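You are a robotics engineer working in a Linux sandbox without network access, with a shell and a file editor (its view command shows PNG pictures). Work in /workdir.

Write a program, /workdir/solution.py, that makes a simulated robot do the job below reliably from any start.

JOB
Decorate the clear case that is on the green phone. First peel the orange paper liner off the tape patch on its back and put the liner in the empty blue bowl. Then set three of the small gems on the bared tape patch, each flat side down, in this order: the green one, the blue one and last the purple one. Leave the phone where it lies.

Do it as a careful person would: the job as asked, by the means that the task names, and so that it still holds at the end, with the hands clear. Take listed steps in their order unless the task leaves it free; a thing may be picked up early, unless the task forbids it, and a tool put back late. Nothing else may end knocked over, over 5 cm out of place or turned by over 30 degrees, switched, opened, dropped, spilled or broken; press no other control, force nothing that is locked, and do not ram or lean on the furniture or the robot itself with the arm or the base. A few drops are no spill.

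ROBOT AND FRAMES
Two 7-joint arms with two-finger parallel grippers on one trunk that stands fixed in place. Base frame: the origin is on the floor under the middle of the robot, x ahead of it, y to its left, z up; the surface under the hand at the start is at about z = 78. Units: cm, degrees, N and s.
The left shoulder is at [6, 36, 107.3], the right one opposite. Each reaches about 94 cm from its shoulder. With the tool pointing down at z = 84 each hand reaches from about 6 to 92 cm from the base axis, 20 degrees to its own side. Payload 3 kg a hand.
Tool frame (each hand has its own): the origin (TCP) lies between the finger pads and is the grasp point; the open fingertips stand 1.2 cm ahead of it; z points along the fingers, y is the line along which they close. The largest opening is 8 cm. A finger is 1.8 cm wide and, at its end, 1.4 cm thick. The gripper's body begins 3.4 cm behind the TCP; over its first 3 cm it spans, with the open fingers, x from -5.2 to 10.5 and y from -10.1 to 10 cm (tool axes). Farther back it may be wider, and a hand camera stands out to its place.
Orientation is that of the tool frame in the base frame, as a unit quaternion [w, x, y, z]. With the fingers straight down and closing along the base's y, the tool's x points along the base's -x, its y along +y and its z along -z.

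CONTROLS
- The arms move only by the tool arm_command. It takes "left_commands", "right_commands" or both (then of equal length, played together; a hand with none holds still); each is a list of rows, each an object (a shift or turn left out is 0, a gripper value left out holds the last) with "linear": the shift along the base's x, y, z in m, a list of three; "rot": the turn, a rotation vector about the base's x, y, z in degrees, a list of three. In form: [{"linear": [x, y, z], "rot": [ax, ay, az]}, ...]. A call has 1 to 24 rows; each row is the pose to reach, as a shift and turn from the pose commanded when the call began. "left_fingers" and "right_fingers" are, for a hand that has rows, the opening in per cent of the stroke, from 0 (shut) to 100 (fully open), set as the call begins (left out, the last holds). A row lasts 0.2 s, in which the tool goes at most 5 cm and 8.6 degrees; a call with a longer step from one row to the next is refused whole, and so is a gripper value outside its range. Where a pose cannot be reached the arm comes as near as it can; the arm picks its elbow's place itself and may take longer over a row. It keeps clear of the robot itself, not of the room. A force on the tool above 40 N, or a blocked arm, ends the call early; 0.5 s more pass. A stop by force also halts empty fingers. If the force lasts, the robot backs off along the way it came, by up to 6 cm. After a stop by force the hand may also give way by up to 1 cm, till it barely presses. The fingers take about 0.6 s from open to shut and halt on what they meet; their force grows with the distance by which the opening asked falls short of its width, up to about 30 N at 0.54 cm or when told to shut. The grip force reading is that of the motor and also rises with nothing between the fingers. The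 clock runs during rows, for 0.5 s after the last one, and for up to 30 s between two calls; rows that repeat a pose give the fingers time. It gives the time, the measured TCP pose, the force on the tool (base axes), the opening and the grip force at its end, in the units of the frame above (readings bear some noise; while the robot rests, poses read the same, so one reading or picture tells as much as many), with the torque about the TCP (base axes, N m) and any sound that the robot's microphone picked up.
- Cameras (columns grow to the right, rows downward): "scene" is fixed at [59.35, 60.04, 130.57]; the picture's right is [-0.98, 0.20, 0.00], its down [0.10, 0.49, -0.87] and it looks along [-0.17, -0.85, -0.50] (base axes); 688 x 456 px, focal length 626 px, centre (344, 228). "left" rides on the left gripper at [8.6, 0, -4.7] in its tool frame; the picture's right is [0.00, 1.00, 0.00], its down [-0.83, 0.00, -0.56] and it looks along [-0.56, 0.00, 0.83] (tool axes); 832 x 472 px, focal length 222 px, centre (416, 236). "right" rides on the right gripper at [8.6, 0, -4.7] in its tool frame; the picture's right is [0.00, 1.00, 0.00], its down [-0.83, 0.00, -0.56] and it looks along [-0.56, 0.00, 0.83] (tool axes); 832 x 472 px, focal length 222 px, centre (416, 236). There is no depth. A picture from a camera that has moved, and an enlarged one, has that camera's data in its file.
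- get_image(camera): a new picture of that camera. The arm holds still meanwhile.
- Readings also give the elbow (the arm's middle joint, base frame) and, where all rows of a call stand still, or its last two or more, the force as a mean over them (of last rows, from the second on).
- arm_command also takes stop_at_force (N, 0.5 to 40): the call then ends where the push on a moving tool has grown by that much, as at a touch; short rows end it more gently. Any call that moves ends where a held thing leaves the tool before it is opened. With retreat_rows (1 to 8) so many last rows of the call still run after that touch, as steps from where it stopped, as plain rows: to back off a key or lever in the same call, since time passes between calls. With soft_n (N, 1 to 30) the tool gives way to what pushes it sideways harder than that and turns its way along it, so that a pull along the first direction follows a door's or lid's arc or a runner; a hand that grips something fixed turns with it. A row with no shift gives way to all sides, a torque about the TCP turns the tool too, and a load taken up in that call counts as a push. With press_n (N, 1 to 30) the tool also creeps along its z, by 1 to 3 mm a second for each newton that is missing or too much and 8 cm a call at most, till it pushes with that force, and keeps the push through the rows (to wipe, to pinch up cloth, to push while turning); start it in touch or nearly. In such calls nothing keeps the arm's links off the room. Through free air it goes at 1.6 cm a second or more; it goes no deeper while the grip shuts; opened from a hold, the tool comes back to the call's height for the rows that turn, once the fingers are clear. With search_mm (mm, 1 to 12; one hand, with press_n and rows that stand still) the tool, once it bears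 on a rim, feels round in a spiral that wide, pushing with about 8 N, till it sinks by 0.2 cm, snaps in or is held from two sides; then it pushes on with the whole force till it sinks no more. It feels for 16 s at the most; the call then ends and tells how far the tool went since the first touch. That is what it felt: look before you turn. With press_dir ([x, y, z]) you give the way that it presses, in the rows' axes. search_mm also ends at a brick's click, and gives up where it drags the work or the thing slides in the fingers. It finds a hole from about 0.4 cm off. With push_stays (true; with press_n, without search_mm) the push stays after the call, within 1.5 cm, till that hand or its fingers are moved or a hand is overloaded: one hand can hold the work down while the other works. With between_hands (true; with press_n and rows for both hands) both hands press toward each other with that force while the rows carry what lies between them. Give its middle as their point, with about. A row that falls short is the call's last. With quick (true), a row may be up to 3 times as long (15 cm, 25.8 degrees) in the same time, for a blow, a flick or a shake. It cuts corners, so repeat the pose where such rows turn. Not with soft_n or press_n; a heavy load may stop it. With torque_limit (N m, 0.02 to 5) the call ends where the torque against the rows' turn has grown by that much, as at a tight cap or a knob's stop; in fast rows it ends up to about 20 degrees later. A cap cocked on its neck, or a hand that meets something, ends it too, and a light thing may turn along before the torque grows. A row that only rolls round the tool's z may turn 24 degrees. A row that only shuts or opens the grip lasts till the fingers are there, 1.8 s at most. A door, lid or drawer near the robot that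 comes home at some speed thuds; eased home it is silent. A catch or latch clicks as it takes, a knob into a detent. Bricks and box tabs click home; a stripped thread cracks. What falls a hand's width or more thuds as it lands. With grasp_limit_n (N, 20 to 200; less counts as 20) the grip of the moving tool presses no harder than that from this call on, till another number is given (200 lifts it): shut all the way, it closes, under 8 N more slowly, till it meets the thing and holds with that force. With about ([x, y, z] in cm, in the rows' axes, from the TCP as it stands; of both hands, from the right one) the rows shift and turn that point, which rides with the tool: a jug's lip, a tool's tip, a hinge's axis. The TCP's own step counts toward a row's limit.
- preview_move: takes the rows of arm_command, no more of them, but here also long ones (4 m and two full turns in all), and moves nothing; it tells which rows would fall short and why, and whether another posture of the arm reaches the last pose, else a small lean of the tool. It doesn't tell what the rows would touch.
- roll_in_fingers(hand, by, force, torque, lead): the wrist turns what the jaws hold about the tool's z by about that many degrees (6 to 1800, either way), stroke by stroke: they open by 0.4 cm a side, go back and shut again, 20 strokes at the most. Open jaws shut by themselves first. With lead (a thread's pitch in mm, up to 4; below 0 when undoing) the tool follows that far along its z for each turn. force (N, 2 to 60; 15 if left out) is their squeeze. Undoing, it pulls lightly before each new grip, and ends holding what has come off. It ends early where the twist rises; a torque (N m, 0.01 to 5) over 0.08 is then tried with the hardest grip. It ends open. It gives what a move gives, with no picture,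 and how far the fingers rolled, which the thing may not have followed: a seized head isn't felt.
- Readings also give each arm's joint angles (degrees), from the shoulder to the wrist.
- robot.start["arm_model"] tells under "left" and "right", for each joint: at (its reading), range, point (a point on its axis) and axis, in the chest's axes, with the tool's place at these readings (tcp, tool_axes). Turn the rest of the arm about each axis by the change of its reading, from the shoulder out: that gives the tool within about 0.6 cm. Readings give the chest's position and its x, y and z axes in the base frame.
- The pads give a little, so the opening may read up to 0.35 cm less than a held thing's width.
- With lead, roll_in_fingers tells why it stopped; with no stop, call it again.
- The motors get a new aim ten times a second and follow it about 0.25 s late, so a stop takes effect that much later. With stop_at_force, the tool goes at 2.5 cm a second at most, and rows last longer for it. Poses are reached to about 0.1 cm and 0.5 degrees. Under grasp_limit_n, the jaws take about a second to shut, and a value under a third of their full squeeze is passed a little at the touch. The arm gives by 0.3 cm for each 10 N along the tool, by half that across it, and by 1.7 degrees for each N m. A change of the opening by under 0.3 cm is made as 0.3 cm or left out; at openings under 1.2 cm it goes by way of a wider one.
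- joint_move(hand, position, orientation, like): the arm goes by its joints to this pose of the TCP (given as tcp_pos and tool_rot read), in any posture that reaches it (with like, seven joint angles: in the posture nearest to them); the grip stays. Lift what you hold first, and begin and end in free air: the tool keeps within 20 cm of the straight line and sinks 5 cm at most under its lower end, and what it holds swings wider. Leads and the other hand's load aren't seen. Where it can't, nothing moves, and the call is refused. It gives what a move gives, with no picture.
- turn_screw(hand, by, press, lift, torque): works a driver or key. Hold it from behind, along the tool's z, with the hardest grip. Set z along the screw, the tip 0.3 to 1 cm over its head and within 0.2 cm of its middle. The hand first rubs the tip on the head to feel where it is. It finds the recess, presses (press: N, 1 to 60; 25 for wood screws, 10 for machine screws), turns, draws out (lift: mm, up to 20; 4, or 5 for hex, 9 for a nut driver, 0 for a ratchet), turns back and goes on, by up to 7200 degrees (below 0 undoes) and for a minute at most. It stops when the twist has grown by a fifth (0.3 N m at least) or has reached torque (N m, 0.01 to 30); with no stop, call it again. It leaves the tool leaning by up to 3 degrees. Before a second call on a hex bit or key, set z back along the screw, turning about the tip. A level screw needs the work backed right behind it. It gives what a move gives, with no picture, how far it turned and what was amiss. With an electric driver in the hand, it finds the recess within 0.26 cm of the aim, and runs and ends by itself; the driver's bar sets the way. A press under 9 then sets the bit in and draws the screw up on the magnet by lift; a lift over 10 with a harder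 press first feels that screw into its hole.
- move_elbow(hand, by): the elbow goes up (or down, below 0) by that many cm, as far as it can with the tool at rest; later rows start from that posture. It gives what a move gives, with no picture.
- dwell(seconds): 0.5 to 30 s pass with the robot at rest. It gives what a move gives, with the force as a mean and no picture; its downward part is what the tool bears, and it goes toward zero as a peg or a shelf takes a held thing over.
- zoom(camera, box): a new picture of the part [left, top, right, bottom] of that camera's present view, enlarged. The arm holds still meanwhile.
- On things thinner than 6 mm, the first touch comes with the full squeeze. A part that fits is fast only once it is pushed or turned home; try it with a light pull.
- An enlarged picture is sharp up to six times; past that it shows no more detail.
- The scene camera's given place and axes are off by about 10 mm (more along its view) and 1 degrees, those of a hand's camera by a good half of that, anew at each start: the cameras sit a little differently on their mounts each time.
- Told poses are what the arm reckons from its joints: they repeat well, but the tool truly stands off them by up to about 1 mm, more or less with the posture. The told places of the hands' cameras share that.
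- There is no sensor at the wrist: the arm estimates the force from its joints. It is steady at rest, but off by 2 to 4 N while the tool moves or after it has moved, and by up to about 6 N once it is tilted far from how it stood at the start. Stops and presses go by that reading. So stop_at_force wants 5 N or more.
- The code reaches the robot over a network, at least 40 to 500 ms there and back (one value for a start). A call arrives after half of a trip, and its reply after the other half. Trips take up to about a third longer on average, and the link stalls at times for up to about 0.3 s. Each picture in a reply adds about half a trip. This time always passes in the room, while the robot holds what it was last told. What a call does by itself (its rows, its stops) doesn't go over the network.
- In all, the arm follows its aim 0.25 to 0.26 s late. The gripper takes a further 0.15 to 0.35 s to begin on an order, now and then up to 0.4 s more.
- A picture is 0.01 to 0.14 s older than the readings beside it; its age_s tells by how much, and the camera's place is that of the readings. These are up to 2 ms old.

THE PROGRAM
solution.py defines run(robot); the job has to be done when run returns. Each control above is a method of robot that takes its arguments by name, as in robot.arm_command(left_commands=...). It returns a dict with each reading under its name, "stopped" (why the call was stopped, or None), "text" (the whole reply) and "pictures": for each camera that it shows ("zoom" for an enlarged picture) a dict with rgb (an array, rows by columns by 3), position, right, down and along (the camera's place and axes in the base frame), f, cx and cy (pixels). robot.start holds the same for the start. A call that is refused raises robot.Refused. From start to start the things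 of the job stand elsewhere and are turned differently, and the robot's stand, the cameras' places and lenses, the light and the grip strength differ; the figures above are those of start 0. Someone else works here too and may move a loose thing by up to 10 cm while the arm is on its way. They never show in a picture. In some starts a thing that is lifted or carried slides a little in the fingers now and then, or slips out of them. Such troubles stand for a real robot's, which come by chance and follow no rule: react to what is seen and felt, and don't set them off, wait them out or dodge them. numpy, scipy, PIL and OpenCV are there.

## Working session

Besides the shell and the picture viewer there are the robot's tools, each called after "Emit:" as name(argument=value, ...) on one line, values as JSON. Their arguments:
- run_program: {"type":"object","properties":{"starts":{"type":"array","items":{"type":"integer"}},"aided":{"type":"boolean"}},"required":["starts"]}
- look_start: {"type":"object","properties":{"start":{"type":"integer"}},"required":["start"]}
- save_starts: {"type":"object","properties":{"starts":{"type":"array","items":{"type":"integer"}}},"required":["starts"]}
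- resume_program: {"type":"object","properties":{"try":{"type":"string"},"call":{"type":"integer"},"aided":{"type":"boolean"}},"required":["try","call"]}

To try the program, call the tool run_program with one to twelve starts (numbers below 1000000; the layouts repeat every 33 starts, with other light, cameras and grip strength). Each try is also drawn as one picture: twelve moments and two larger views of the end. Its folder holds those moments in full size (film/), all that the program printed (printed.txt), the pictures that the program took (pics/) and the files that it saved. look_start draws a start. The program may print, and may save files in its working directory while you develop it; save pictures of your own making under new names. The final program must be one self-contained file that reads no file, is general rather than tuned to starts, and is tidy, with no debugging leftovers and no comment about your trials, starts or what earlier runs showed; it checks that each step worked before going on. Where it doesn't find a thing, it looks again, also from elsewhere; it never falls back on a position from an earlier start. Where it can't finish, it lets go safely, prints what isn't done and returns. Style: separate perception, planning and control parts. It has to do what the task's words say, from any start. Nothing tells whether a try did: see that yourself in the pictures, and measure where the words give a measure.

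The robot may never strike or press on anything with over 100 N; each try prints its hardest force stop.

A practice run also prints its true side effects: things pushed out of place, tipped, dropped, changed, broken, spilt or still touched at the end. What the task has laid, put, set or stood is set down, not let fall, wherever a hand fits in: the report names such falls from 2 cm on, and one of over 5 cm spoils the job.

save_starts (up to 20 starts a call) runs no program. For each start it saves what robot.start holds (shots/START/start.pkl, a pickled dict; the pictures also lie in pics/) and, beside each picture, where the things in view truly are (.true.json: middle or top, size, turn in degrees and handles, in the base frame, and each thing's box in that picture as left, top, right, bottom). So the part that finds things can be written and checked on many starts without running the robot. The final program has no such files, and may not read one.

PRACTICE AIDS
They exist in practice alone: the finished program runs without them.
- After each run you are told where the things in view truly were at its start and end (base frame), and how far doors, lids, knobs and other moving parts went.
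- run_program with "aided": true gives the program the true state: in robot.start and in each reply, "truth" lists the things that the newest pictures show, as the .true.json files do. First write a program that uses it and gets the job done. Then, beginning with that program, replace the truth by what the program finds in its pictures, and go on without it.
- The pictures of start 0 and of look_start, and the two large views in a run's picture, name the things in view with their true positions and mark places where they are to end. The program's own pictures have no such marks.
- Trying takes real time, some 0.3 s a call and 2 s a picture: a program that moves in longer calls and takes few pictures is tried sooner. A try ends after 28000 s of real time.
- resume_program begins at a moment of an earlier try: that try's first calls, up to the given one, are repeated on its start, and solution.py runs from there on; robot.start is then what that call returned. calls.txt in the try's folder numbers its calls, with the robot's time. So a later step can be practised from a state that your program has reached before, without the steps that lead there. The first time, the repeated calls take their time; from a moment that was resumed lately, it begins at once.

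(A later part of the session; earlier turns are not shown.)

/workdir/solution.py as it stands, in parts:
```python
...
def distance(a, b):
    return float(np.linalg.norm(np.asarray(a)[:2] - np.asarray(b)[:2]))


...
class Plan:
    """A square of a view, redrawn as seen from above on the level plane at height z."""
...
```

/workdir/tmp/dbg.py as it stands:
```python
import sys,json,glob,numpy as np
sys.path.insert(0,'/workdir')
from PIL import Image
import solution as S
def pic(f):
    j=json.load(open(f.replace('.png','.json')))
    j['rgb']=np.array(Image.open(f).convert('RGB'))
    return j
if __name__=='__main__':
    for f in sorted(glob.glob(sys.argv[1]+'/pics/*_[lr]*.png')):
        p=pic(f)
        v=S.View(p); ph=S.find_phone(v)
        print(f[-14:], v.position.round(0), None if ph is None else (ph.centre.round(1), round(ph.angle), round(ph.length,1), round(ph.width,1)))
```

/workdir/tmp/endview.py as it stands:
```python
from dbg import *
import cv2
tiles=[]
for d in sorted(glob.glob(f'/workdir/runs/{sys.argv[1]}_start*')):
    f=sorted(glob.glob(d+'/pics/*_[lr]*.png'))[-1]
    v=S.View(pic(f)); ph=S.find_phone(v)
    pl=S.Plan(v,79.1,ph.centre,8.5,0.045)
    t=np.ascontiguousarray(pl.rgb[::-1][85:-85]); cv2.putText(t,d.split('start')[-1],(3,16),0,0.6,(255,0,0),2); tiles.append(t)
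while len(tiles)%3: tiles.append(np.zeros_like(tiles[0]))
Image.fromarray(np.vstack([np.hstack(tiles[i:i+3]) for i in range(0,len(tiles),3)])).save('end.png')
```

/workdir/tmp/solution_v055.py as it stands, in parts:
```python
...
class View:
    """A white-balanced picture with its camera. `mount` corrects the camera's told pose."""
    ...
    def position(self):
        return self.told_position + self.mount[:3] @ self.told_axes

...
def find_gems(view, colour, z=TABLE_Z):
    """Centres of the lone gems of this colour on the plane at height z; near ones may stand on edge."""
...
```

```bash
cd /workdir/tmp; python3 endview.py 056; python3 - <<'E'
from dbg import *
fs=sorted(glob.glob('/workdir/runs/056_start119/pics/*_[lr]*.png'))
for f in fs[-22:]:
    v=S.View(pic(f)); print(f[-14:], v.position.round(0), [[g.round(1).tolist() for g in S.find_gems(v,c)] for c in ('blue','purple')])
E
```

```text
/149_right.png [ 51. -43.  97.] [[], []]
s/154_left.png [ 24.  13. 109.] [[[48.6, 14.9]], [[25.1, 4.4]]]
s/156_left.png [40. 15. 97.] [[[48.7, 15.0]], []]
s/159_left.png [41. 19. 90.] [[[48.5, 14.9]], []]
s/178_left.png [41. 19. 86.] [[], []]
s/180_left.png [48.  5. 87.] [[[60.1, 4.9]], []]
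s/190_left.png [52.  9. 98.] [[[59.8, 4.7]], []]
/193_right.png [21. -3. 97.] [[[59.4, 5.6]], [[24.4, 4.6]]]
/196_right.png [20. -2. 90.] [[], [[24.4, 4.5]]]
/217_right.png [20. -3. 86.] [[], [[23.0, -1.1]]]
/223_right.png [26. -4. 97.] [[[59.1, 5.5]], [[23.0, -1.2]]]
s/226_left.png [24.  7. 97.] [[], [[23.1, -1.5]]]
s/231_left.png [26. -9. 91.] [[], []]
s/236_left.png [ 24.  13. 109.] [[[60.5, 4.7]], [[23.7, -1.3], [74.7, -14.0]]]
s/238_left.png [20.  7. 97.] [[[61.0, 4.5]], [[23.2, -1.6]]]
s/241_left.png [21.  8. 87.] [[], [[23.2, -1.6]]]
s/259_left.png [21.  8. 83.] [[], []]
s/264_left.png [16.  3. 97.] [[[61.4, 4.6]], [[23.5, -2.0], [46.3, -9.7]]]
s/267_left.png [21.  7. 87.] [[], [[23.3, -2.0]]]
s/285_left.png [21.  7. 83.] [[], []]
s/287_left.png [46.  5. 83.] [[], []]
s/296_left.png [52.  9. 98.] [[[59.9, 4.5]], [[62.8, 4.7]]]
```

View /workdir/tmp/end.png

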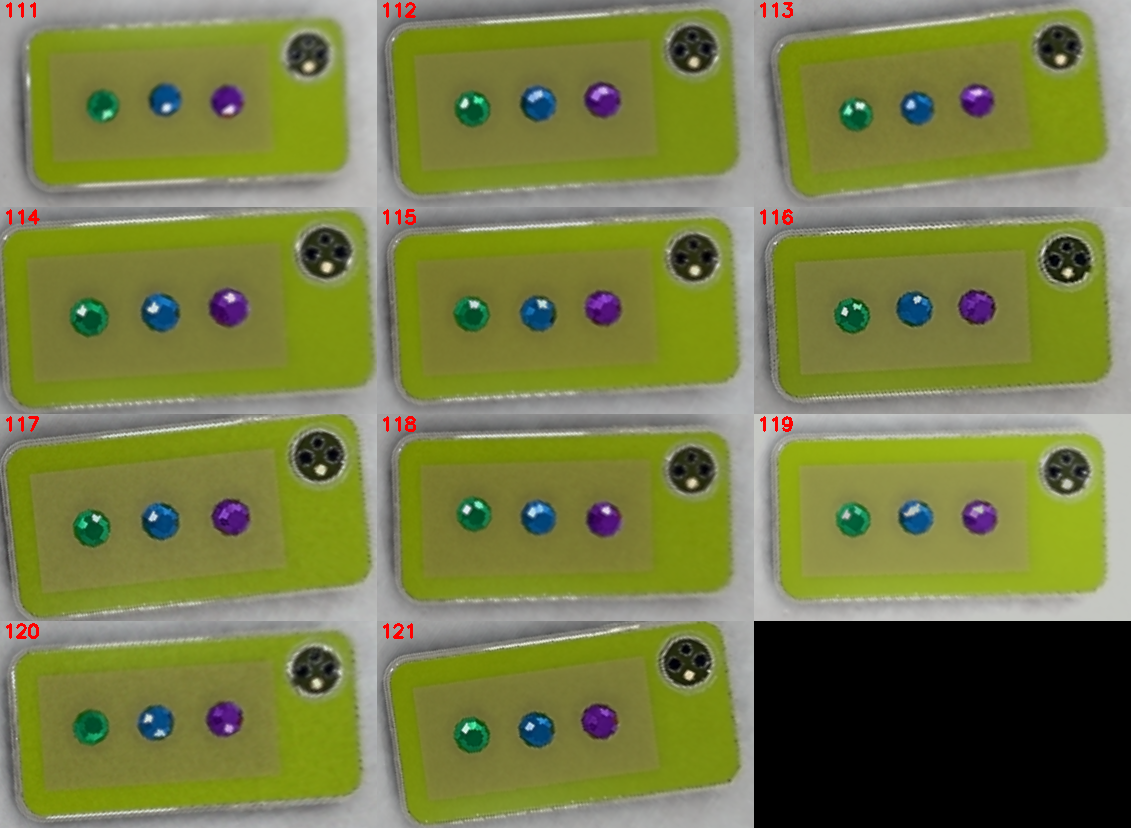

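Emit:
run_program(starts=[122,123,124,125,126,127,128,129,130,131,132])

```text
start 122: the program ran to its end; ended at 337 s after 185 calls; force stops 0; side effects: none; picture: runs/057_start122/film.png
truly, at the start (base frame, cm): orange tape liner middle [58.6, 4.9, 79.0], its own corners [[53.1, 7.1, 79.0], [53.5, 2.0, 79.0], [64.0, 2.8, 79.0], [63.6, 7.9, 79.0]], 100% lying open; soaking bowl middle [35.7, -24.9, 81.0], turned 148.0 degrees; flat-back gem middle [37.5, -4.0, 78.2], turned -49.0 degrees; taped case back top [58.7, 5.0, 79.0], turned -86.0 degrees; flat-back gem middle [31.1, 35.2, 78.2], turned -28.0 degrees; flat-back gem middle [29.4, 7.9, 78.2], turned 150.0 degrees; denim phone case middle [62.0, -28.5, 78.9], turned -89.0 degrees; yellow backdrop board middle [61.5, -33.5, 78.2], turned -91.0 degrees; spoon middle [50.5, 41.0, 78.9], turned -82.0 degrees; flat-back gem middle [82.1, -13.1, 78.6], turned -39.0 degrees; clear phone case middle [59.9, 5.1, 78.5], turned -86.0 degrees; flat-back gem middle [83.5, -17.3, 78.6], turned -90.0 degrees; phone middle [59.9, 5.1, 78.5], turned -86.0 degrees; gem dish middle [83.5, -15.0, 78.7], turned -90.0 degrees; water bead pouch middle [59.7, 16.4, 78.6]; rubber roll middle [80.5, -3.5, 79.3], turned to 0.0 degrees (shut 0.0, open 360.0)
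truly, at the end (base frame, cm): orange tape liner middle [35.9, -24.6, 81.5], its own corners [[35.1, -19.7, 80.4], [34.4, -21.0, 81.6], [35.9, -30.3, 81.3], [40.1, -27.7, 80.5]], 71% lying open; soaking bowl middle [35.7, -24.9, 81.0], turned 148.0 degrees; flat-back gem middle [55.5, 4.6, 79.3], turned 8.0 degrees; taped case back top [58.5, 4.9, 79.0], turned -84.0 degrees; loaded glue stick middle [59.8, -61.4, 90.7], slid to 0.0 (shut 0.0, open 4.6); glue gun plug middle [50.0, -74.2, 93.4], turned 180.0 degrees; glue gun middle [63.2, -60.8, 84.2], turned 10.0 degrees; spoon middle [50.5, 41.0, 78.9], turned -82.0 degrees; denim pocket middle [57.2, -41.1, 78.6], its own corners [[53.0, -37.6, 78.5], [52.3, -43.6, 78.5], [57.2, -44.8, 78.8], [58.1, -37.6, 78.7]], 77% lying open; glue gun trigger middle [64.2, -60.6, 82.7], slid to -0.0 (shut 0.0, open 1.1); bead bowl middle [64.0, 41.0, 80.8], turned -90.0 degrees
truly, parts that move: rubber roll turns from 0 (shut) to 360 (open) degrees: 0 at the start, 0 to 0 on the way, 0 at the end; glue gun trigger slides from 0 (shut) to 11 (open) mm: -0 at the start, -0 to -0 on the way, -0 at the end; phone power key slides from 0 (shut) to 0 (open) mm: -0 at the start, -0 to -0 on the way, -0 at the end; phone volume down key slides from 0 (shut) to 0 (open) mm: -0 at the start, -0 to -0 on the way, -0 at the end; glue gun switch slides from 0 (shut) to 8 (open) mm: -0 at the start, -0 to -0 on the way, -0 at the end; loaded glue stick slides from 0 (shut) to 46 (open) mm: 0 at the start, 0 to 0 on the way, 0 at the end
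The liner is in the bowl and the gems are on the tape.

start 123: the program ran to its end; ended at 360 s after 184 calls; force stops 0; side effects: none; picture: runs/057_start123/film.png
truly, at the start (base frame, cm): orange tape liner middle [58.6, 4.9, 79.0], its own corners [[53.2, 7.1, 79.0], [53.5, 2.0, 79.0], [64.0, 2.8, 79.0], [63.6, 7.9, 79.0]], 100% lying open; soaking bowl middle [42.0, -2.6, 81.0], turned -19.0 degrees; flat-back gem middle [53.4, -11.3, 78.2], turned 85.0 degrees; taped case back top [58.7, 5.0, 79.0], turned -86.0 degrees; flat-back gem middle [37.9, 31.9, 78.2], turned 157.0 degrees; flat-back gem middle [29.4, 3.1, 78.2], turned -112.0 degrees; spoon middle [50.5, 41.0, 78.9], turned -82.0 degrees; bead bowl middle [64.0, 41.0, 80.8], turned -90.0 degrees; water bead pouch middle [59.7, 16.4, 78.6]; denim phone case middle [62.0, -28.5, 78.9], turned -89.0 degrees; clear phone case middle [59.9, 5.1, 78.5], turned -86.0 degrees; yellow backdrop board middle [61.5, -33.5, 78.2], turned -91.0 degrees; phone middle [59.9, 5.1, 78.5], turned -86.0 degrees; dry beads jar lid middle [81.0, 44.0, 83.0], turned -90.0 degrees; denim pocket middle [57.2, -41.2, 78.6], its own corners [[53.0, -37.6, 78.5], [52.3, -43.6, 78.5], [57.2, -44.8, 78.8], [58.1, -37.6, 78.7]], 77% lying open; charging pad middle [83.0, 28.5, 78.4], turned -90.0 degrees
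truly, at the end (base frame, cm): orange tape liner middle [41.8, -2.5, 79.7], its own corners [[39.5, -0.4, 79.2], [38.7, 0.7, 79.9], [43.0, -7.6, 80.3], [46.8, -4.2, 80.2]], 69% lying open; soaking bowl middle [42.0, -2.6, 81.0], turned -19.0 degrees; flat-back gem middle [55.4, 5.1, 79.3], turned 2.0 degrees; taped case back top [58.4, 5.2, 79.0], turned -87.0 degrees; flat-back gem middle [58.3, 5.1, 79.3], turned 96.0 degrees; flat-back gem middle [61.1, 5.1, 79.3], turned -83.0 degrees; loaded glue stick middle [59.8, -61.4, 90.7], slid to 0.0 (shut 0.0, open 4.6); glue gun plug middle [50.0, -74.2, 93.4], turned 180.0 degrees; glue gun switch middle [65.6, -60.4, 89.0], slid to -0.0 (shut 0.0, open 0.8); glue gun middle [63.2, -60.8, 84.2], turned 10.0 degrees; spoon middle [50.5, 41.0, 78.9], turned -82.0 degrees; denim pocket middle [57.2, -41.2, 78.6], its own corners [[53.0, -37.6, 78.5], [52.3, -43.6, 78.5], [57.2, -44.8, 78.8], [58.1, -37.6, 78.7]], 77% lying open; glue gun trigger middle [64.2, -60.7, 82.7], slid to -0.0 (shut 0.0, open 1.1); bead bowl middle [64.0, 41.0, 80.8], turned -90.0 degrees
truly, parts that move: loaded glue stick slides from 0 (shut) to 46 (open) mm: 0 at the start, 0 to 0 on the way, 0 at the end; glue gun switch slides from 0 (shut) to 8 (open) mm: -0 at the start, -0 to -0 on the way, -0 at the end; rubber roll turns from 0 (shut) to 360 (open) degrees: 0 at the start, 0 to 0 on the way, 0 at the end; phone power key slides from 0 (shut) to 0 (open) mm: -0 at the start, -0 to -0 on the way, -0 at the end; glue gun trigger slides from 0 (shut) to 11 (open) mm: -0 at the start, -0 to -0 on the way, -0 at the end; phone volume down key slides from 0 (shut) to 0 (open) mm: -0 at the start, -0 to -0 on the way, -0 at the end; phone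 volume up key slides from 0 (shut) to 0 (open) mm: -0 at the start, -0 to -0 on the way, -0 at the end; kitchen scale tare button slides from 0 (shut) to 2 (open) mm: -0 at the start, -0 to -0 on the way, -0 at the end
The liner is in the bowl and the gems are on the tape.

start 124: the program ran to its end; ended at 325 s after 187 calls; force stops 0; side effects: none; picture: runs/057_start124/film.png
truly, at the start (base frame, cm): orange tape liner middle [68.6, 9.9, 79.0], its own corners [[63.1, 12.1, 79.0], [63.5, 7.0, 79.0], [74.0, 7.8, 79.0], [73.6, 12.9, 79.0]], 100% lying open; soaking bowl middle [45.7, -2.0, 81.0], turned -126.0 degrees; flat-back gem middle [78.3, -4.7, 78.2], turned 100.0 degrees; taped case back top [68.7, 10.0, 79.0], turned -86.0 degrees; flat-back gem middle [44.5, 42.8, 78.2], turned -160.0 degrees; flat-back gem middle [43.1, 16.7, 78.2], turned 150.0 degrees; denim phone case middle [72.0, -23.5, 78.9], turned -89.0 degrees; spoon middle [60.5, 46.0, 78.9], turned -82.0 degrees; yellow backdrop board middle [71.5, -28.5, 78.2], turned -91.0 degrees; water bead pouch middle [69.7, 21.4, 78.6]; clear phone case middle [69.9, 10.1, 78.5], turned -86.0 degrees; phone middle [69.9, 10.1, 78.5], turned -86.0 degrees; denim pocket middle [67.2, -36.1, 78.6], its own corners [[63.0, -32.6, 78.5], [62.3, -38.6, 78.5], [67.2, -39.8, 78.8], [68.1, -32.6, 78.7]], 77% lying open; flat-back gem middle [92.1, -8.1, 78.6], turned -39.0 degrees; brass jeans button middle [77.0, -36.5, 78.6], turned -90.0 degrees; rubber roll middle [90.5, 1.5, 79.3], turned to 0.0 degrees (shut 0.0, open 360.0)
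truly, at the end (base frame, cm): orange tape liner middle [45.6, -1.9, 79.9], its own corners [[44.0, 1.2, 79.5], [44.1, 2.2, 79.7], [44.3, -6.9, 80.4], [49.2, -5.8, 80.4]], 68% lying open; soaking bowl middle [45.7, -2.0, 81.0], turned -126.0 degrees; flat-back gem middle [65.4, 9.7, 79.3], turned 78.0 degrees; taped case back top [68.5, 10.0, 79.0], turned -87.0 degrees; flat-back gem middle [68.2, 10.0, 79.3], turned -170.0 degrees; flat-back gem middle [71.2, 10.1, 79.3], turned -176.0 degrees; glue gun plug middle [60.0, -69.2, 93.4], turned 180.0 degrees; loaded glue stick middle [69.8, -56.4, 90.7], slid to 0.0 (shut 0.0, open 4.6); spoon middle [60.5, 46.0, 78.9], turned -82.0 degrees; glue gun switch middle [75.6, -55.4, 89.0], slid to -0.0 (shut 0.0, open 0.8)
truly, parts that move: rubber roll turns from 0 (shut) to 360 (open) degrees: 0 at the start, 0 to 0 on the way, 0 at the end; phone power key slides from 0 (shut) to 0 (open) mm: -0 at the start, -0 to -0 on the way, -0 at the end; glue gun switch slides from 0 (shut) to 8 (open) mm: -0 at the start, -0 to -0 on the way, -0 at the end; phone volume down key slides from 0 (shut) to 0 (open) mm: -0 at the start, -0 to -0 on the way, -0 at the end; phone volume up key slides from 0 (shut) to 0 (open) mm: -0 at the start, -0 to -0 on the way, -0 at the end; loaded glue stick slides from 0 (shut) to 46 (open) mm: 0 at the start, 0 to 0 on the way, 0 at the end; volume up key cover slides from 0 (shut) to 1 (open) mm: -0 at the start, -0 to -0 on the way, -0 at the end; volume down key cover slides from 0 (shut) to 1 (open) mm: -0 at the start, -0 to -0 on the way, -0 at the end
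The liner is in the bowl and the gems are on the tape.

start 125: the program ran to its end; ended at 317 s after 188 calls; force stops 0; side effects: none; picture: runs/057_start125/film.png
truly, at the start (base frame, cm): orange tape liner middle [63.6, 4.9, 79.0], its own corners [[58.2, 7.1, 79.0], [58.5, 2.0, 79.0], [69.0, 2.8, 79.0], [68.6, 7.9, 79.0]], 100% lying open; soaking bowl middle [38.0, -18.0, 81.0], turned -82.0 degrees; flat-back gem middle [75.6, -3.4, 78.2], turned -89.0 degrees; taped case back top [63.7, 5.0, 79.0], turned -86.0 degrees; flat-back gem middle [51.1, 20.4, 78.2], turned -102.0 degrees; flat-back gem middle [53.3, 6.4, 78.2], turned -156.0 degrees; water bead pouch middle [64.7, 16.4, 78.6]; bead bowl middle [69.0, 41.0, 80.8], turned -90.0 degrees; denim phone case middle [67.0, -28.5, 78.9], turned -89.0 degrees; spoon middle [55.5, 41.0, 78.9], turned -82.0 degrees; yellow backdrop board middle [66.5, -33.5, 78.2], turned -91.0 degrees; clear phone case middle [64.9, 5.1, 78.5], turned -86.0 degrees; phone middle [64.9, 5.1, 78.5], turned -86.0 degrees; denim pocket middle [62.2, -41.2, 78.6], its own corners [[58.0, -37.6, 78.5], [57.3, -43.6, 78.5], [62.2, -44.8, 78.8], [63.1, -37.6, 78.7]], 77% lying open; charging pad middle [88.0, 28.5, 78.4], turned -90.0 degrees; dry beads jar lid middle [86.0, 44.0, 83.0], turned -90.0 degrees
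truly, at the end (base frame, cm): orange tape liner middle [38.2, -18.1, 81.2], its own corners [[36.3, -13.7, 79.9], [36.8, -14.5, 81.8], [38.2, -23.5, 81.8], [42.2, -20.9, 80.4]], 60% lying open; soaking bowl middle [38.0, -18.0, 81.0], turned -82.0 degrees; flat-back gem middle [60.3, 4.7, 79.3], turned -104.0 degrees; taped case back top [63.4, 5.0, 79.0], turned -83.0 degrees; flat-back gem middle [63.1, 5.0, 79.3], turned -76.0 degrees; flat-back gem middle [66.0, 5.4, 79.3], turned -117.0 degrees; glue gun plug middle [55.0, -74.2, 93.4], turned 180.0 degrees; loaded glue stick middle [64.8, -61.4, 90.7], slid to 0.0 (shut 0.0, open 4.6); spoon middle [55.5, 41.0, 78.9], turned -82.0 degrees; glue gun middle [68.2, -60.8, 84.2], turned 10.0 degrees
truly, parts that move: loaded glue stick slides from 0 (shut) to 46 (open) mm: 0 at the start, 0 to 0 on the way, 0 at the end; rubber roll turns from 0 (shut) to 360 (open) degrees: 0 at the start, 0 to 0 on the way, 0 at the end; phone power key slides from 0 (shut) to 0 (open) mm: -0 at the start, -0 to -0 on the way, -0 at the end; glue gun switch slides from 0 (shut) to 8 (open) mm: -0 at the start, -0 to -0 on the way, -0 at the end; phone volume up key slides from 0 (shut) to 0 (open) mm: -0 at the start, -0 to -0 on the way, -0 at the end; phone volume down key slides from 0 (shut) to 0 (open) mm: -0 at the start, -0 to -0 on the way, -0 at the end; volume up key cover slides from 0 (shut) to 1 (open) mm: -0 at the start, -0 to -0 on the way, -0 at the end; volume down key cover slides from 0 (shut) to 1 (open) mm: -0 at the start, -0 to -0 on the way, -0 at the end
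The liner is in the bowl and the gems are on the tape.

start 126: the program ran to its end; ended at 375 s after 215 calls; force stops 0; side effects: none; picture: runs/057_start126/film.png
truly, at the start (base frame, cm): orange tape liner middle [63.6, 4.9, 79.0], its own corners [[58.2, 7.1, 79.0], [58.5, 2.0, 79.0], [69.0, 2.8, 79.0], [68.6, 7.9, 79.0]], 100% lying open; soaking bowl middle [34.6, -1.3, 81.0], turned 85.0 degrees; flat-back gem middle [56.7, -3.6, 78.2], turned 16.0 degrees; taped case back top [63.7, 5.0, 79.0], turned -86.0 degrees; flat-back gem middle [49.9, 25.8, 78.2], turned -71.0 degrees; spoon middle [55.5, 41.0, 78.9], turned -82.0 degrees; water bead pouch middle [64.7, 16.4, 78.6]; denim phone case middle [67.0, -28.5, 78.9], turned -89.0 degrees; clear phone case middle [64.9, 5.1, 78.5], turned -86.0 degrees; phone middle [64.9, 5.1, 78.5], turned -86.0 degrees; yellow backdrop board middle [66.5, -33.5, 78.2], turned -91.0 degrees; bead bowl middle [69.0, 41.0, 80.8], turned -90.0 degrees; flat-back gem middle [87.1, -13.2, 78.6], turned -39.0 degrees; rubber roll middle [85.5, -3.5, 79.3], turned to 0.0 degrees (shut 0.0, open 360.0); flat-back gem middle [88.5, -17.3, 78.6], turned -90.0 degrees; gem dish middle [88.5, -15.0, 78.7], turned -90.0 degrees
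truly, at the end (base frame, cm): orange tape liner middle [34.8, -1.0, 80.3], its own corners [[32.3, 2.2, 81.9], [30.6, 1.8, 80.4], [35.9, -6.1, 80.2], [39.7, -3.0, 81.0]], 68% lying open; soaking bowl middle [34.6, -1.3, 81.0], turned 85.0 degrees; flat-back gem middle [60.1, 4.6, 79.3], turned 97.0 degrees; taped case back top [63.2, 4.7, 79.0], turned -88.0 degrees; flat-back gem middle [62.9, 4.7, 79.3], turned -56.0 degrees; glue gun plug middle [55.0, -74.2, 93.4], turned 180.0 degrees; loaded glue stick middle [64.8, -61.4, 90.7], slid to 0.0 (shut 0.0, open 4.6); spoon middle [55.5, 41.0, 78.9], turned -82.0 degrees; glue gun middle [68.2, -60.8, 84.2], turned 10.0 degrees
truly, parts that move: rubber roll turns from 0 (shut) to 360 (open) degrees: 0 at the start, 0 to 0 on the way, 0 at the end; glue gun switch slides from 0 (shut) to 8 (open) mm: -0 at the start, -0 to -0 on the way, -0 at the end; phone power key slides from 0 (shut) to 0 (open) mm: -0 at the start, -0 to -0 on the way, -0 at the end; loaded glue stick slides from 0 (shut) to 46 (open) mm: 0 at the start, 0 to 0 on the way, 0 at the end
Trying again: the fingers missed the green gem.
Trying again: the green gem has moved.
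The liner is in the bowl and the gems are on the tape.

start 127: the program ran to its end; ended at 422 s after 229 calls; force stops 0; side effects: none; picture: runs/057_start127/film.png
truly, at the start (base frame, cm): orange tape liner middle [68.6, 4.9, 79.0], its own corners [[63.2, 7.1, 79.0], [63.5, 2.0, 79.0], [74.0, 2.8, 79.0], [73.6, 7.9, 79.0]], 100% lying open; soaking bowl middle [39.9, -25.7, 81.0], turned 174.0 degrees; flat-back gem middle [63.9, -2.5, 78.2], turned 3.0 degrees; taped case back top [68.7, 5.0, 79.0], turned -86.0 degrees; flat-back gem middle [42.1, 35.0, 78.2], turned 174.0 degrees; flat-back gem middle [43.0, -1.0, 78.2], turned -139.0 degrees; spoon middle [60.5, 41.0, 78.9], turned -82.0 degrees; bead bowl middle [74.0, 41.0, 80.8], turned -90.0 degrees; water bead pouch middle [69.7, 16.4, 78.6]; denim phone case middle [72.0, -28.5, 78.9], turned -89.0 degrees; yellow backdrop board middle [71.5, -33.5, 78.2], turned -91.0 degrees; denim pocket middle [67.2, -41.2, 78.6], its own corners [[63.0, -37.6, 78.5], [62.3, -43.6, 78.5], [67.2, -44.8, 78.8], [68.1, -37.6, 78.7]], 77% lying open; dry beads jar lid middle [91.0, 44.0, 83.0], turned -90.0 degrees; clear phone case middle [69.9, 5.1, 78.5], turned -86.0 degrees; brass jeans button middle [77.0, -41.5, 78.6], turned -90.0 degrees; phone middle [69.9, 5.1, 78.5], turned -86.0 degrees
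truly, at the end (base frame, cm): orange tape liner middle [39.9, -26.4, 80.0], its own corners [[38.9, -22.1, 79.3], [38.6, -23.1, 79.1], [38.7, -31.1, 81.8], [43.4, -29.5, 80.8]], 60% lying open; soaking bowl middle [39.9, -25.7, 81.0], turned 174.0 degrees; flat-back gem middle [65.8, 4.7, 79.3], turned 76.0 degrees; taped case back top [68.8, 5.0, 79.0], turned -84.0 degrees; flat-back gem middle [68.6, 5.1, 79.3], turned -68.0 degrees; flat-back gem middle [71.5, 5.3, 79.3], turned -88.0 degrees; left filming lamp switch middle [42.8, -75.9, 110.3], turned to 7.0 degrees (shut -7.0, open 7.0); right filming lamp switch middle [39.2, -75.9, 110.3], turned to 7.0 degrees (shut -7.0, open 7.0); glue gun plug middle [60.0, -74.2, 93.4], turned 180.0 degrees; loaded glue stick middle [69.8, -61.4, 90.7], slid to 0.0 (shut 0.0, open 4.6)
truly, parts that move: loaded glue stick slides from 0 (shut) to 46 (open) mm: 0 at the start, 0 to 0 on the way, 0 at the end; kitchen scale tare button slides from 0 (shut) to 2 (open) mm: -0 at the start, -0 to -0 on the way, -0 at the end; rubber roll turns from 0 (shut) to 360 (open) degrees: 0 at the start, 0 to 0 on the way, 0 at the end; phone power key slides from 0 (shut) to 0 (open) mm: -0 at the start, -0 to -0 on the way, -0 at the end; power key cover slides from 0 (shut) to 1 (open) mm: -0 at the start, -0 to -0 on the way, -0 at the end; left filming lamp switch turns from -7 (shut) to 7 (open) degrees: 7 at the start, 7 to 7 on the way, 7 at the end; right filming lamp switch turns from -7 (shut) to 7 (open) degrees: 7 at the start, 7 to 7 on the way, 7 at the end
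Trying again: the fingers missed the blue gem.
Trying again: the blue gem was not lying flat side down.
The liner is in the bowl and the gems are on the tape.

start 128: the program ran to its end; ended at 325 s after 191 calls; force stops 1, the hardest at 40 N; side effects: none; picture: runs/057_start128/film.png
truly, at the start (base frame, cm): orange tape liner middle [63.6, -0.1, 79.0], its own corners [[58.1, 2.1, 79.0], [58.5, -3.0, 79.0], [69.0, -2.2, 79.0], [68.6, 2.9, 79.0]], 100% lying open; soaking bowl middle [38.7, -18.5, 81.0], turned -120.0 degrees; flat-back gem middle [75.9, -11.3, 78.2], turned -59.0 degrees; taped case back top [63.7, 0.0, 79.0], turned -86.0 degrees; flat-back gem middle [27.4, 19.3, 78.2], turned 69.0 degrees; flat-back gem middle [32.1, -2.1, 78.2], turned 83.0 degrees; water bead pouch middle [64.7, 11.4, 78.6]; clear phone case middle [64.9, 0.1, 78.5], turned -86.0 degrees; phone middle [64.9, 0.1, 78.5], turned -86.0 degrees; spoon middle [55.5, 36.0, 78.9], turned -82.0 degrees; denim phone case middle [67.0, -33.5, 78.9], turned -89.0 degrees; yellow backdrop board middle [66.5, -38.5, 78.2], turned -91.0 degrees; denim pocket middle [62.2, -46.1, 78.6], its own corners [[58.0, -42.6, 78.5], [57.3, -48.6, 78.5], [62.2, -49.8, 78.8], [63.1, -42.6, 78.7]], 77% lying open; bead bowl middle [69.0, 36.0, 80.8], turned -90.0 degrees; brass jeans button middle [72.0, -46.5, 78.6], turned -90.0 degrees; loaded glue stick middle [64.8, -66.4, 90.7], slid to 0.0 (shut 0.0, open 4.6)
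truly, at the end (base frame, cm): orange tape liner middle [38.8, -19.4, 80.9], its own corners [[36.1, -16.2, 78.7], [33.7, -18.6, 80.2], [41.0, -23.9, 82.8], [44.1, -19.9, 81.7]], 79% lying open; soaking bowl middle [38.7, -18.5, 81.0], turned -120.0 degrees; flat-back gem middle [60.8, -0.1, 79.3], turned -68.0 degrees; taped case back top [63.8, -0.1, 79.0], turned -87.0 degrees; flat-back gem middle [63.8, -0.1, 79.3], turned 75.0 degrees; flat-back gem middle [66.8, 0.0, 79.3], turned 147.0 degrees; loaded glue stick middle [64.8, -66.4, 90.7], slid to 0.0 (shut 0.0, open 4.6); glue gun plug middle [55.0, -79.2, 93.4], turned 180.0 degrees; glue gun switch middle [70.6, -65.4, 89.0], slid to -0.0 (shut 0.0, open 0.8); denim pocket middle [62.2, -46.1, 78.6], its own corners [[58.0, -42.6, 78.5], [57.3, -48.6, 78.5], [62.2, -49.8, 78.8], [63.1, -42.6, 78.7]], 77% lying open; spoon middle [55.5, 36.0, 78.9], turned -82.0 degrees
truly, parts that move: loaded glue stick slides from 0 (shut) to 46 (open) mm: 0 at the start, 0 to 0 on the way, 0 at the end; glue gun switch slides from 0 (shut) to 8 (open) mm: -0 at the start, -0 to -0 on the way, -0 at the end; rubber roll turns from 0 (shut) to 360 (open) degrees: 0 at the start, 0 to 0 on the way, 0 at the end; phone power key slides from 0 (shut) to 0 (open) mm: -0 at the start, -0 to -0 on the way, -0 at the end; power key cover slides from 0 (shut) to 1 (open) mm: -0 at the start, -0 to -0 on the way, -0 at the end; phone volume up key slides from 0 (shut) to 0 (open) mm: -0 at the start, -0 to -0 on the way, -0 at the end; volume down key cover slides from 0 (shut) to 1 (open) mm: -0 at the start, -0 to -0 on the way, -0 at the end; phone volume down key slides from 0 (shut) to 0 (open) mm: -0 at the start, -0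 to -0 on the way, -0 at the end
Trying again: the blue gem is not where it was seen.
The liner is in the bowl and the gems are on the tape.

start 129: the program ran to its end; ended at 335 s after 187 calls; force stops 0; side effects: none; picture: runs/057_start129/film.png
truly, at the start (base frame, cm): orange tape liner middle [58.6, 4.9, 79.0], its own corners [[53.1, 7.1, 79.0], [53.5, 2.0, 79.0], [64.0, 2.8, 79.0], [63.6, 7.9, 79.0]], 100% lying open; soaking bowl middle [33.2, 0.5, 81.0], turned -144.0 degrees; flat-back gem middle [72.7, -9.7, 78.2], turned 136.0 degrees; taped case back top [58.7, 5.0, 79.0], turned -86.0 degrees; flat-back gem middle [21.8, 17.2, 78.2], turned -148.0 degrees; flat-back gem middle [44.7, 11.9, 78.2], turned -70.0 degrees; spoon middle [50.5, 41.0, 78.9], turned -82.0 degrees; denim phone case middle [62.0, -28.5, 78.9], turned -89.0 degrees; water bead pouch middle [59.7, 16.4, 78.6]; bead bowl middle [64.0, 41.0, 80.8], turned -90.0 degrees; yellow backdrop board middle [61.5, -33.5, 78.2], turned -91.0 degrees; flat-back gem middle [82.1, -13.1, 78.6], turned -39.0 degrees; flat-back gem middle [83.5, -17.3, 78.6], turned -90.0 degrees; clear phone case middle [59.9, 5.1, 78.5], turned -86.0 degrees; gem dish middle [83.5, -15.0, 78.7], turned -90.0 degrees; phone middle [59.9, 5.1, 78.5], turned -86.0 degrees
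truly, at the end (base frame, cm): orange tape liner middle [33.3, 1.1, 80.2], its own corners [[33.0, 4.8, 81.7], [32.7, 5.0, 79.8], [30.9, -3.2, 79.6], [35.9, -3.5, 80.1]], 69% lying open; soaking bowl middle [33.2, 0.5, 81.0], turned -144.0 degrees; flat-back gem middle [55.6, 4.7, 79.3], turned 114.0 degrees; taped case back top [58.5, 4.8, 79.0], turned -87.0 degrees; flat-back gem middle [58.3, 4.7, 79.3], turned -142.0 degrees; flat-back gem middle [61.2, 4.8, 79.3], turned -66.0 degrees; loaded glue stick middle [59.8, -61.4, 90.7], slid to 0.0 (shut 0.0, open 4.6); glue gun plug middle [50.0, -74.2, 93.4], turned 180.0 degrees; glue gun switch middle [65.6, -60.4, 89.0], slid to -0.0 (shut 0.0, open 0.8); glue gun middle [63.2, -60.8, 84.2], turned 10.0 degrees; spoon middle [50.5, 41.0, 78.9], turned -82.0 degrees; denim pocket middle [57.2, -41.1, 78.6], its own corners [[53.0, -37.6, 78.5], [52.3, -43.6, 78.5], [57.2, -44.8, 78.8], [58.1, -37.6, 78.7]], 77% lying open; glue gun trigger middle [64.2, -60.6, 82.7], slid to -0.0 (shut 0.0, open 1.1); bead bowl middle [64.0, 41.0, 80.8], turned -90.0 degrees
truly, parts that move: rubber roll turns from 0 (shut) to 360 (open) degrees: 0 at the start, 0 to 0 on the way, 0 at the end; loaded glue stick slides from 0 (shut) to 46 (open) mm: 0 at the start, 0 to 0 on the way, 0 at the end; phone power key slides from 0 (shut) to 0 (open) mm: -0 at the start, -0 to -0 on the way, -0 at the end; power key cover slides from 0 (shut) to 1 (open) mm: -0 at the start, -0 to -0 on the way, -0 at the end; glue gun switch slides from 0 (shut) to 8 (open) mm: -0 at the start, -0 to -0 on the way, -0 at the end; glue gun trigger slides from 0 (shut) to 11 (open) mm: -0 at the start, -0 to -0 on the way, -0 at the end; phone volume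 up key slides from 0 (shut) to 0 (open) mm: -0 at the start, -0 to -0 on the way, -0 at the end; phone volume down key slides from 0 (shut) to 0 (open) mm: -0 at the start, -0 to -0 on the way, -0 at the end
The liner is in the bowl and the gems are on the tape.

start 130: the program ran to its end; ended at 315 s after 192 calls; force stops 0; side effects: none; picture: runs/057_start130/film.png
truly, at the start (base frame, cm): orange tape liner middle [68.6, -0.1, 79.0], its own corners [[63.1, 2.1, 79.0], [63.5, -3.0, 79.0], [74.0, -2.2, 79.0], [73.6, 2.9, 79.0]], 100% lying open; soaking bowl middle [47.1, -31.0, 81.0], turned 51.0 degrees; flat-back gem middle [71.0, -14.4, 78.2], turned 116.0 degrees; taped case back top [68.7, 0.0, 79.0], turned -86.0 degrees; flat-back gem middle [47.0, 28.5, 78.2], turned 155.0 degrees; flat-back gem middle [36.5, -3.1, 78.2], turned -100.0 degrees; water bead pouch middle [69.7, 11.4, 78.6]; spoon middle [60.5, 36.0, 78.9], turned -82.0 degrees; bead bowl middle [74.0, 36.0, 80.8], turned -90.0 degrees; clear phone case middle [69.9, 0.1, 78.5], turned -86.0 degrees; phone middle [69.9, 0.1, 78.5], turned -86.0 degrees; denim phone case middle [72.0, -33.5, 78.9], turned -89.0 degrees; yellow backdrop board middle [71.5, -38.5, 78.2], turned -91.0 degrees; denim pocket middle [67.2, -46.1, 78.6], its own corners [[63.0, -42.6, 78.5], [62.3, -48.6, 78.5], [67.2, -49.8, 78.8], [68.1, -42.6, 78.7]], 77% lying open; charging pad middle [93.0, 23.5, 78.4], turned -90.0 degrees; dry beads jar lid middle [91.0, 39.0, 83.0], turned -90.0 degrees
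truly, at the end (base frame, cm): orange tape liner middle [47.4, -30.7, 81.0], its own corners [[42.6, -31.6, 79.8], [44.4, -34.8, 80.9], [52.7, -31.0, 81.8], [50.6, -26.4, 82.3]], 83% lying open; soaking bowl middle [47.1, -31.0, 81.0], turned 51.0 degrees; flat-back gem middle [65.8, 0.1, 79.3], turned 103.0 degrees; taped case back top [68.8, 0.4, 79.0], turned -86.0 degrees; flat-back gem middle [68.6, 0.3, 79.3], turned 169.0 degrees; flat-back gem middle [71.6, 0.6, 79.3], turned -43.0 degrees; loaded glue stick middle [69.8, -66.4, 90.7], slid to 0.0 (shut 0.0, open 4.6); glue gun plug middle [60.0, -79.2, 93.4], turned 180.0 degrees
truly, parts that move: loaded glue stick slides from 0 (shut) to 46 (open) mm: 0 at the start, 0 to 0 on the way, 0 at the end; rubber roll turns from 0 (shut) to 360 (open) degrees: 0 at the start, 0 to 0 on the way, 0 at the end; phone power key slides from 0 (shut) to 0 (open) mm: -0 at the start, -0 to -0 on the way, -0 at the end; glue gun trigger slides from 0 (shut) to 11 (open) mm: -0 at the start, -0 to -0 on the way, -0 at the end; glue gun switch slides from 0 (shut) to 8 (open) mm: -0 at the start, -0 to -0 on the way, -0 at the end; phone volume up key slides from 0 (shut) to 0 (open) mm: -0 at the start, -0 to -0 on the way, -0 at the end; phone volume down key slides from 0 (shut) to 0 (open) mm: -0 at the start, -0 to -0 on the way, -0 at the end; kitchen scale tare button slides from 0 (shut) to 2 (open) mm: -0 at the start, -0 to -0 on the way, -0 at the end
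The liner is in the bowl and the gems are on the tape.

start 131: the program ran to its end; ended at 360 s after 188 calls; force stops 0; side effects: none; picture: runs/057_start131/film.png
truly, at the start (base frame, cm): orange tape liner middle [68.6, 4.9, 79.0], its own corners [[63.2, 7.1, 79.0], [63.5, 2.0, 79.0], [74.0, 2.8, 79.0], [73.6, 7.9, 79.0]], 100% lying open; soaking bowl middle [38.4, 7.7, 81.0], turned 141.0 degrees; flat-back gem middle [68.9, -4.3, 78.2], turned -120.0 degrees; taped case back top [68.7, 5.0, 79.0], turned -86.0 degrees; flat-back gem middle [44.5, 25.8, 78.2], turned -157.0 degrees; flat-back gem middle [56.6, 1.5, 78.2], turned 74.0 degrees; spoon middle [60.5, 41.0, 78.9], turned -82.0 degrees; water bead pouch middle [69.7, 16.4, 78.6]; denim phone case middle [72.0, -28.5, 78.9], turned -89.0 degrees; bead bowl middle [74.0, 41.0, 80.8], turned -90.0 degrees; yellow backdrop board middle [71.5, -33.5, 78.2], turned -91.0 degrees; clear phone case middle [69.9, 5.1, 78.5], turned -86.0 degrees; phone middle [69.9, 5.1, 78.5], turned -86.0 degrees; denim pocket middle [67.2, -41.2, 78.6], its own corners [[63.0, -37.6, 78.5], [62.3, -43.6, 78.5], [67.2, -44.8, 78.8], [68.1, -37.6, 78.7]], 77% lying open; brass jeans button middle [77.0, -41.5, 78.6], turned -90.0 degrees; flat-back gem middle [92.1, -13.2, 78.6], turned -39.0 degrees
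truly, at the end (base frame, cm): orange tape liner middle [38.6, 8.0, 80.3], its own corners [[35.4, 4.6, 79.7], [35.6, 5.4, 79.2], [43.4, 9.9, 81.7], [39.4, 13.1, 81.7]], 65% lying open; soaking bowl middle [38.4, 7.7, 81.0], turned 141.0 degrees; flat-back gem middle [65.1, 4.8, 79.3], turned -83.0 degrees; taped case back top [68.2, 5.0, 79.0], turned -85.0 degrees; flat-back gem middle [67.9, 5.0, 79.3], turned -138.0 degrees; flat-back gem middle [70.9, 5.2, 79.3], turned 110.0 degrees; glue gun plug middle [60.0, -74.2, 93.4], turned 180.0 degrees; loaded glue stick middle [69.8, -61.4, 90.7], slid to 0.0 (shut 0.0, open 4.6)
truly, parts that move: loaded glue stick slides from 0 (shut) to 46 (open) mm: 0 at the start, 0 to 0 on the way, 0 at the end; rubber roll turns from 0 (shut) to 360 (open) degrees: 0 at the start, 0 to 0 on the way, 0 at the end; phone power key slides from 0 (shut) to 0 (open) mm: -0 at the start, -0 to -0 on the way, -0 at the end; phone volume up key slides from 0 (shut) to 0 (open) mm: -0 at the start, -0 to -0 on the way, -0 at the end
The liner is in the bowl and the gems are on the tape.

start 132: the program ran to its end; ended at 343 s after 185 calls; force stops 0; side effects: none; picture: runs/057_start132/film.png
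truly, at the start (base frame, cm): orange tape liner middle [68.6, -0.1, 79.0], its own corners [[63.2, 2.1, 79.0], [63.5, -3.0, 79.0], [74.0, -2.2, 79.0], [73.6, 2.9, 79.0]], 100% lying open; soaking bowl middle [41.3, -10.8, 81.0], turned 66.0 degrees; flat-back gem middle [61.7, -8.4, 78.2], turned 21.0 degrees; taped case back top [68.7, 0.0, 79.0], turned -86.0 degrees; flat-back gem middle [39.6, 1.8, 78.2], turned 6.0 degrees; flat-back gem middle [55.6, -4.5, 78.2], turned -76.0 degrees; water bead pouch middle [69.7, 11.4, 78.6]; spoon middle [60.5, 36.0, 78.9], turned -82.0 degrees; bead bowl middle [74.0, 36.0, 80.8], turned -90.0 degrees; clear phone case middle [69.9, 0.1, 78.5], turned -86.0 degrees; phone middle [69.9, 0.1, 78.5], turned -86.0 degrees; denim phone case middle [72.0, -33.5, 78.9], turned -89.0 degrees; charging pad middle [93.0, 23.5, 78.4], turned -90.0 degrees; yellow backdrop board middle [71.5, -38.5, 78.2], turned -91.0 degrees; denim pocket middle [67.2, -46.2, 78.6], its own corners [[63.0, -42.6, 78.5], [62.3, -48.6, 78.5], [67.2, -49.8, 78.8], [68.1, -42.6, 78.7]], 77% lying open; dry beads jar lid middle [91.0, 39.0, 83.0], turned -90.0 degrees
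truly, at the end (base frame, cm): orange tape liner middle [41.2, -10.6, 80.3], its own corners [[39.6, -7.8, 79.3], [38.1, -7.1, 80.2], [41.3, -16.0, 80.4], [45.8, -13.4, 80.6]], 71% lying open; soaking bowl middle [41.3, -10.8, 81.0], turned 66.0 degrees; flat-back gem middle [65.4, 0.0, 79.3], turned 3.0 degrees; taped case back top [68.4, 0.2, 79.0], turned -87.0 degrees; flat-back gem middle [68.3, 0.2, 79.3], turned 45.0 degrees; flat-back gem middle [71.3, 0.2, 79.3], turned -141.0 degrees; left filming lamp switch middle [42.8, -80.9, 110.3], turned to 7.0 degrees (shut -7.0, open 7.0); right filming lamp switch middle [39.2, -80.9, 110.3], turned to 7.0 degrees (shut -7.0, open 7.0); loaded glue stick middle [69.8, -66.4, 90.7], slid to 0.0 (shut 0.0, open 4.6); glue gun plug middle [60.0, -79.2, 93.4], turned 180.0 degrees
truly, parts that move: left filming lamp switch turns from -7 (shut) to 7 (open) degrees: 7 at the start, 7 to 7 on the way, 7 at the end; right filming lamp switch turns from -7 (shut) to 7 (open) degrees: 7 at the start, 7 to 7 on the way, 7 at the end; rubber roll turns from 0 (shut) to 360 (open) degrees: 0 at the start, 0 to 0 on the way, 0 at the end; phone power key slides from 0 (shut) to 0 (open) mm: -0 at the start, -0 to -0 on the way, -0 at the end; loaded glue stick slides from 0 (shut) to 46 (open) mm: 0 at the start, 0 to 0 on the way, 0 at the end; phone volume down key slides from 0 (shut) to 0 (open) mm: -0 at the start, -0 to -0 on the way, -0 at the end
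The liner is in the bowl and the gems are on the tape.
```

```bash
cd /workdir/tmp; python3 endview.py 057; md5sum ../solution.py solution_v055.py; grep -l "Trying again" ../runs/05[567]_start*/printed.txt | wc -l; cat ../runs/05[567]_start*/printed.txt | grep Trying | sed -E 's/(green|blue|purple) //' | sort | uniq -c; grep -l "missed" ../runs/05[567]_start*/printed.txt | wc -l; python3 - <<'E'
from dbg import *
import cv2
fs=sorted(glob.glob('/workdir/runs/057_start127/pics/*_[lr]*.png'))
tiles=[]
for f in fs:
    v=S.View(pic(f))
    if v.position[2]>92: continue
    g=[g for g in S.find_gems(v,'blue') if S.distance(g,[42,35])<14]
    if g:
        t=np.ascontiguousarray(S.Plan(v,78.3,g[0],1.6,0.016).rgb[::-1]); cv2.putText(t,f[-13:-9]+' %.1f,%.1f'%tuple(g[0]),(2,14),0,0.5,(255,0,0),1); tiles.append(t)
v=S.View(pic(fs[-1])); g=S.find_gems(v,'blue',79)[0]; t=np.ascontiguousarray(S.Plan(v,79.3,g,1.6,0.016).rgb[::-1]); cv2.putText(t,'end',(2,14),0,0.5,(255,0,0),1); tiles.append(t)
a=np.hstack(tiles); e=np.array(Image.open('end.png'))
out=np.zeros((e.shape[0]+a.shape[0],max(e.shape[1],a.shape[1]),3),np.uint8); out[:e.shape[0],:e.shape[1]]=e; out[e.shape[0]:,:a.shape[1]]=a
Image.fromarray(out).save('end.png')
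E
```

```text
8c3417c66587920e3ed852765553529a  ../solution.py
8c3417c66587920e3ed852765553529a  solution_v055.py
10
      6 Trying again: the fingers missed the gem.
      8 Trying again: the gem has moved.
      3 Trying again: the gem is not where it was seen.
      1 Trying again: the gem was not lying flat side down.
      1 Trying again: the left hand did not reach its goal (fell short).
5
```

View /workdir/tmp/end.png

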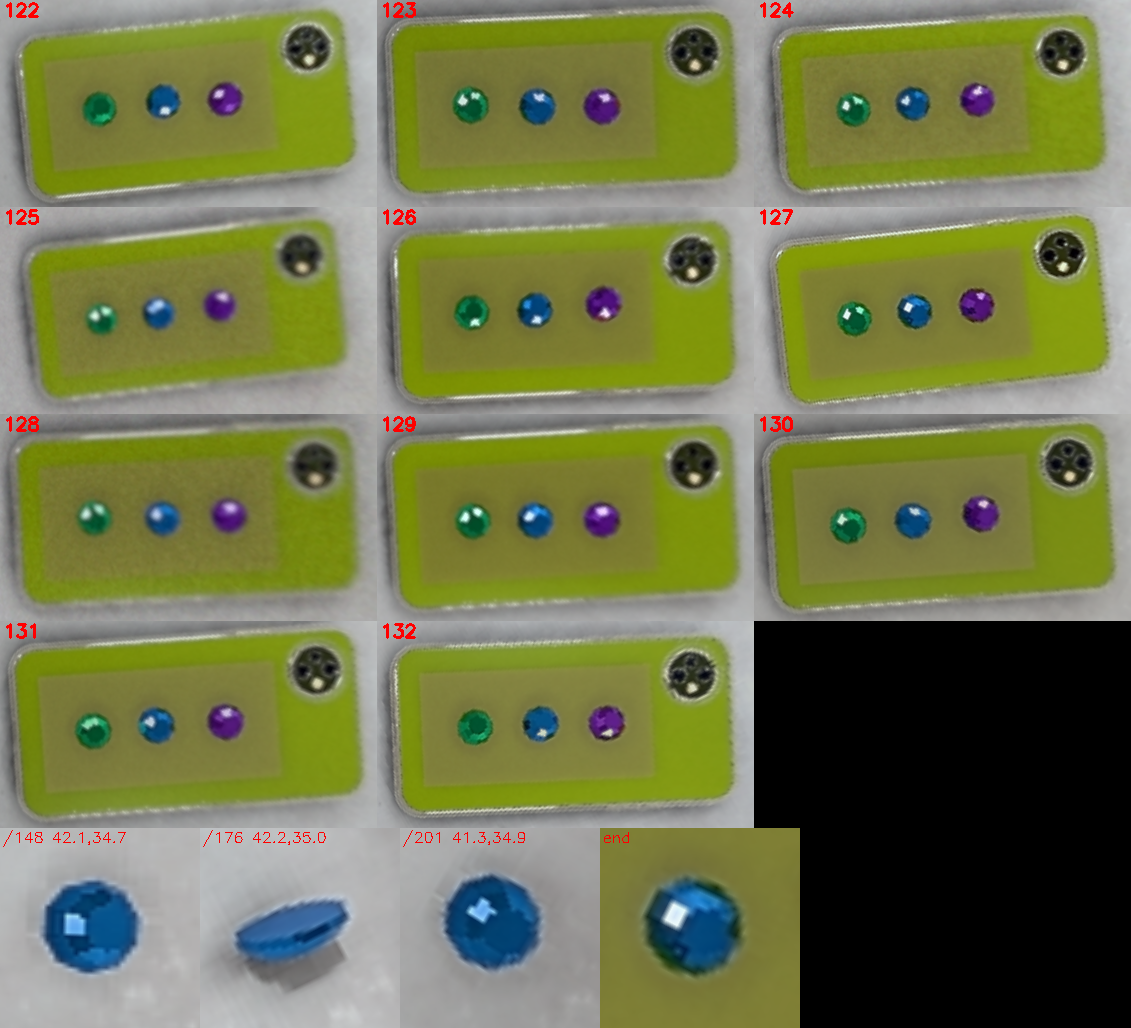

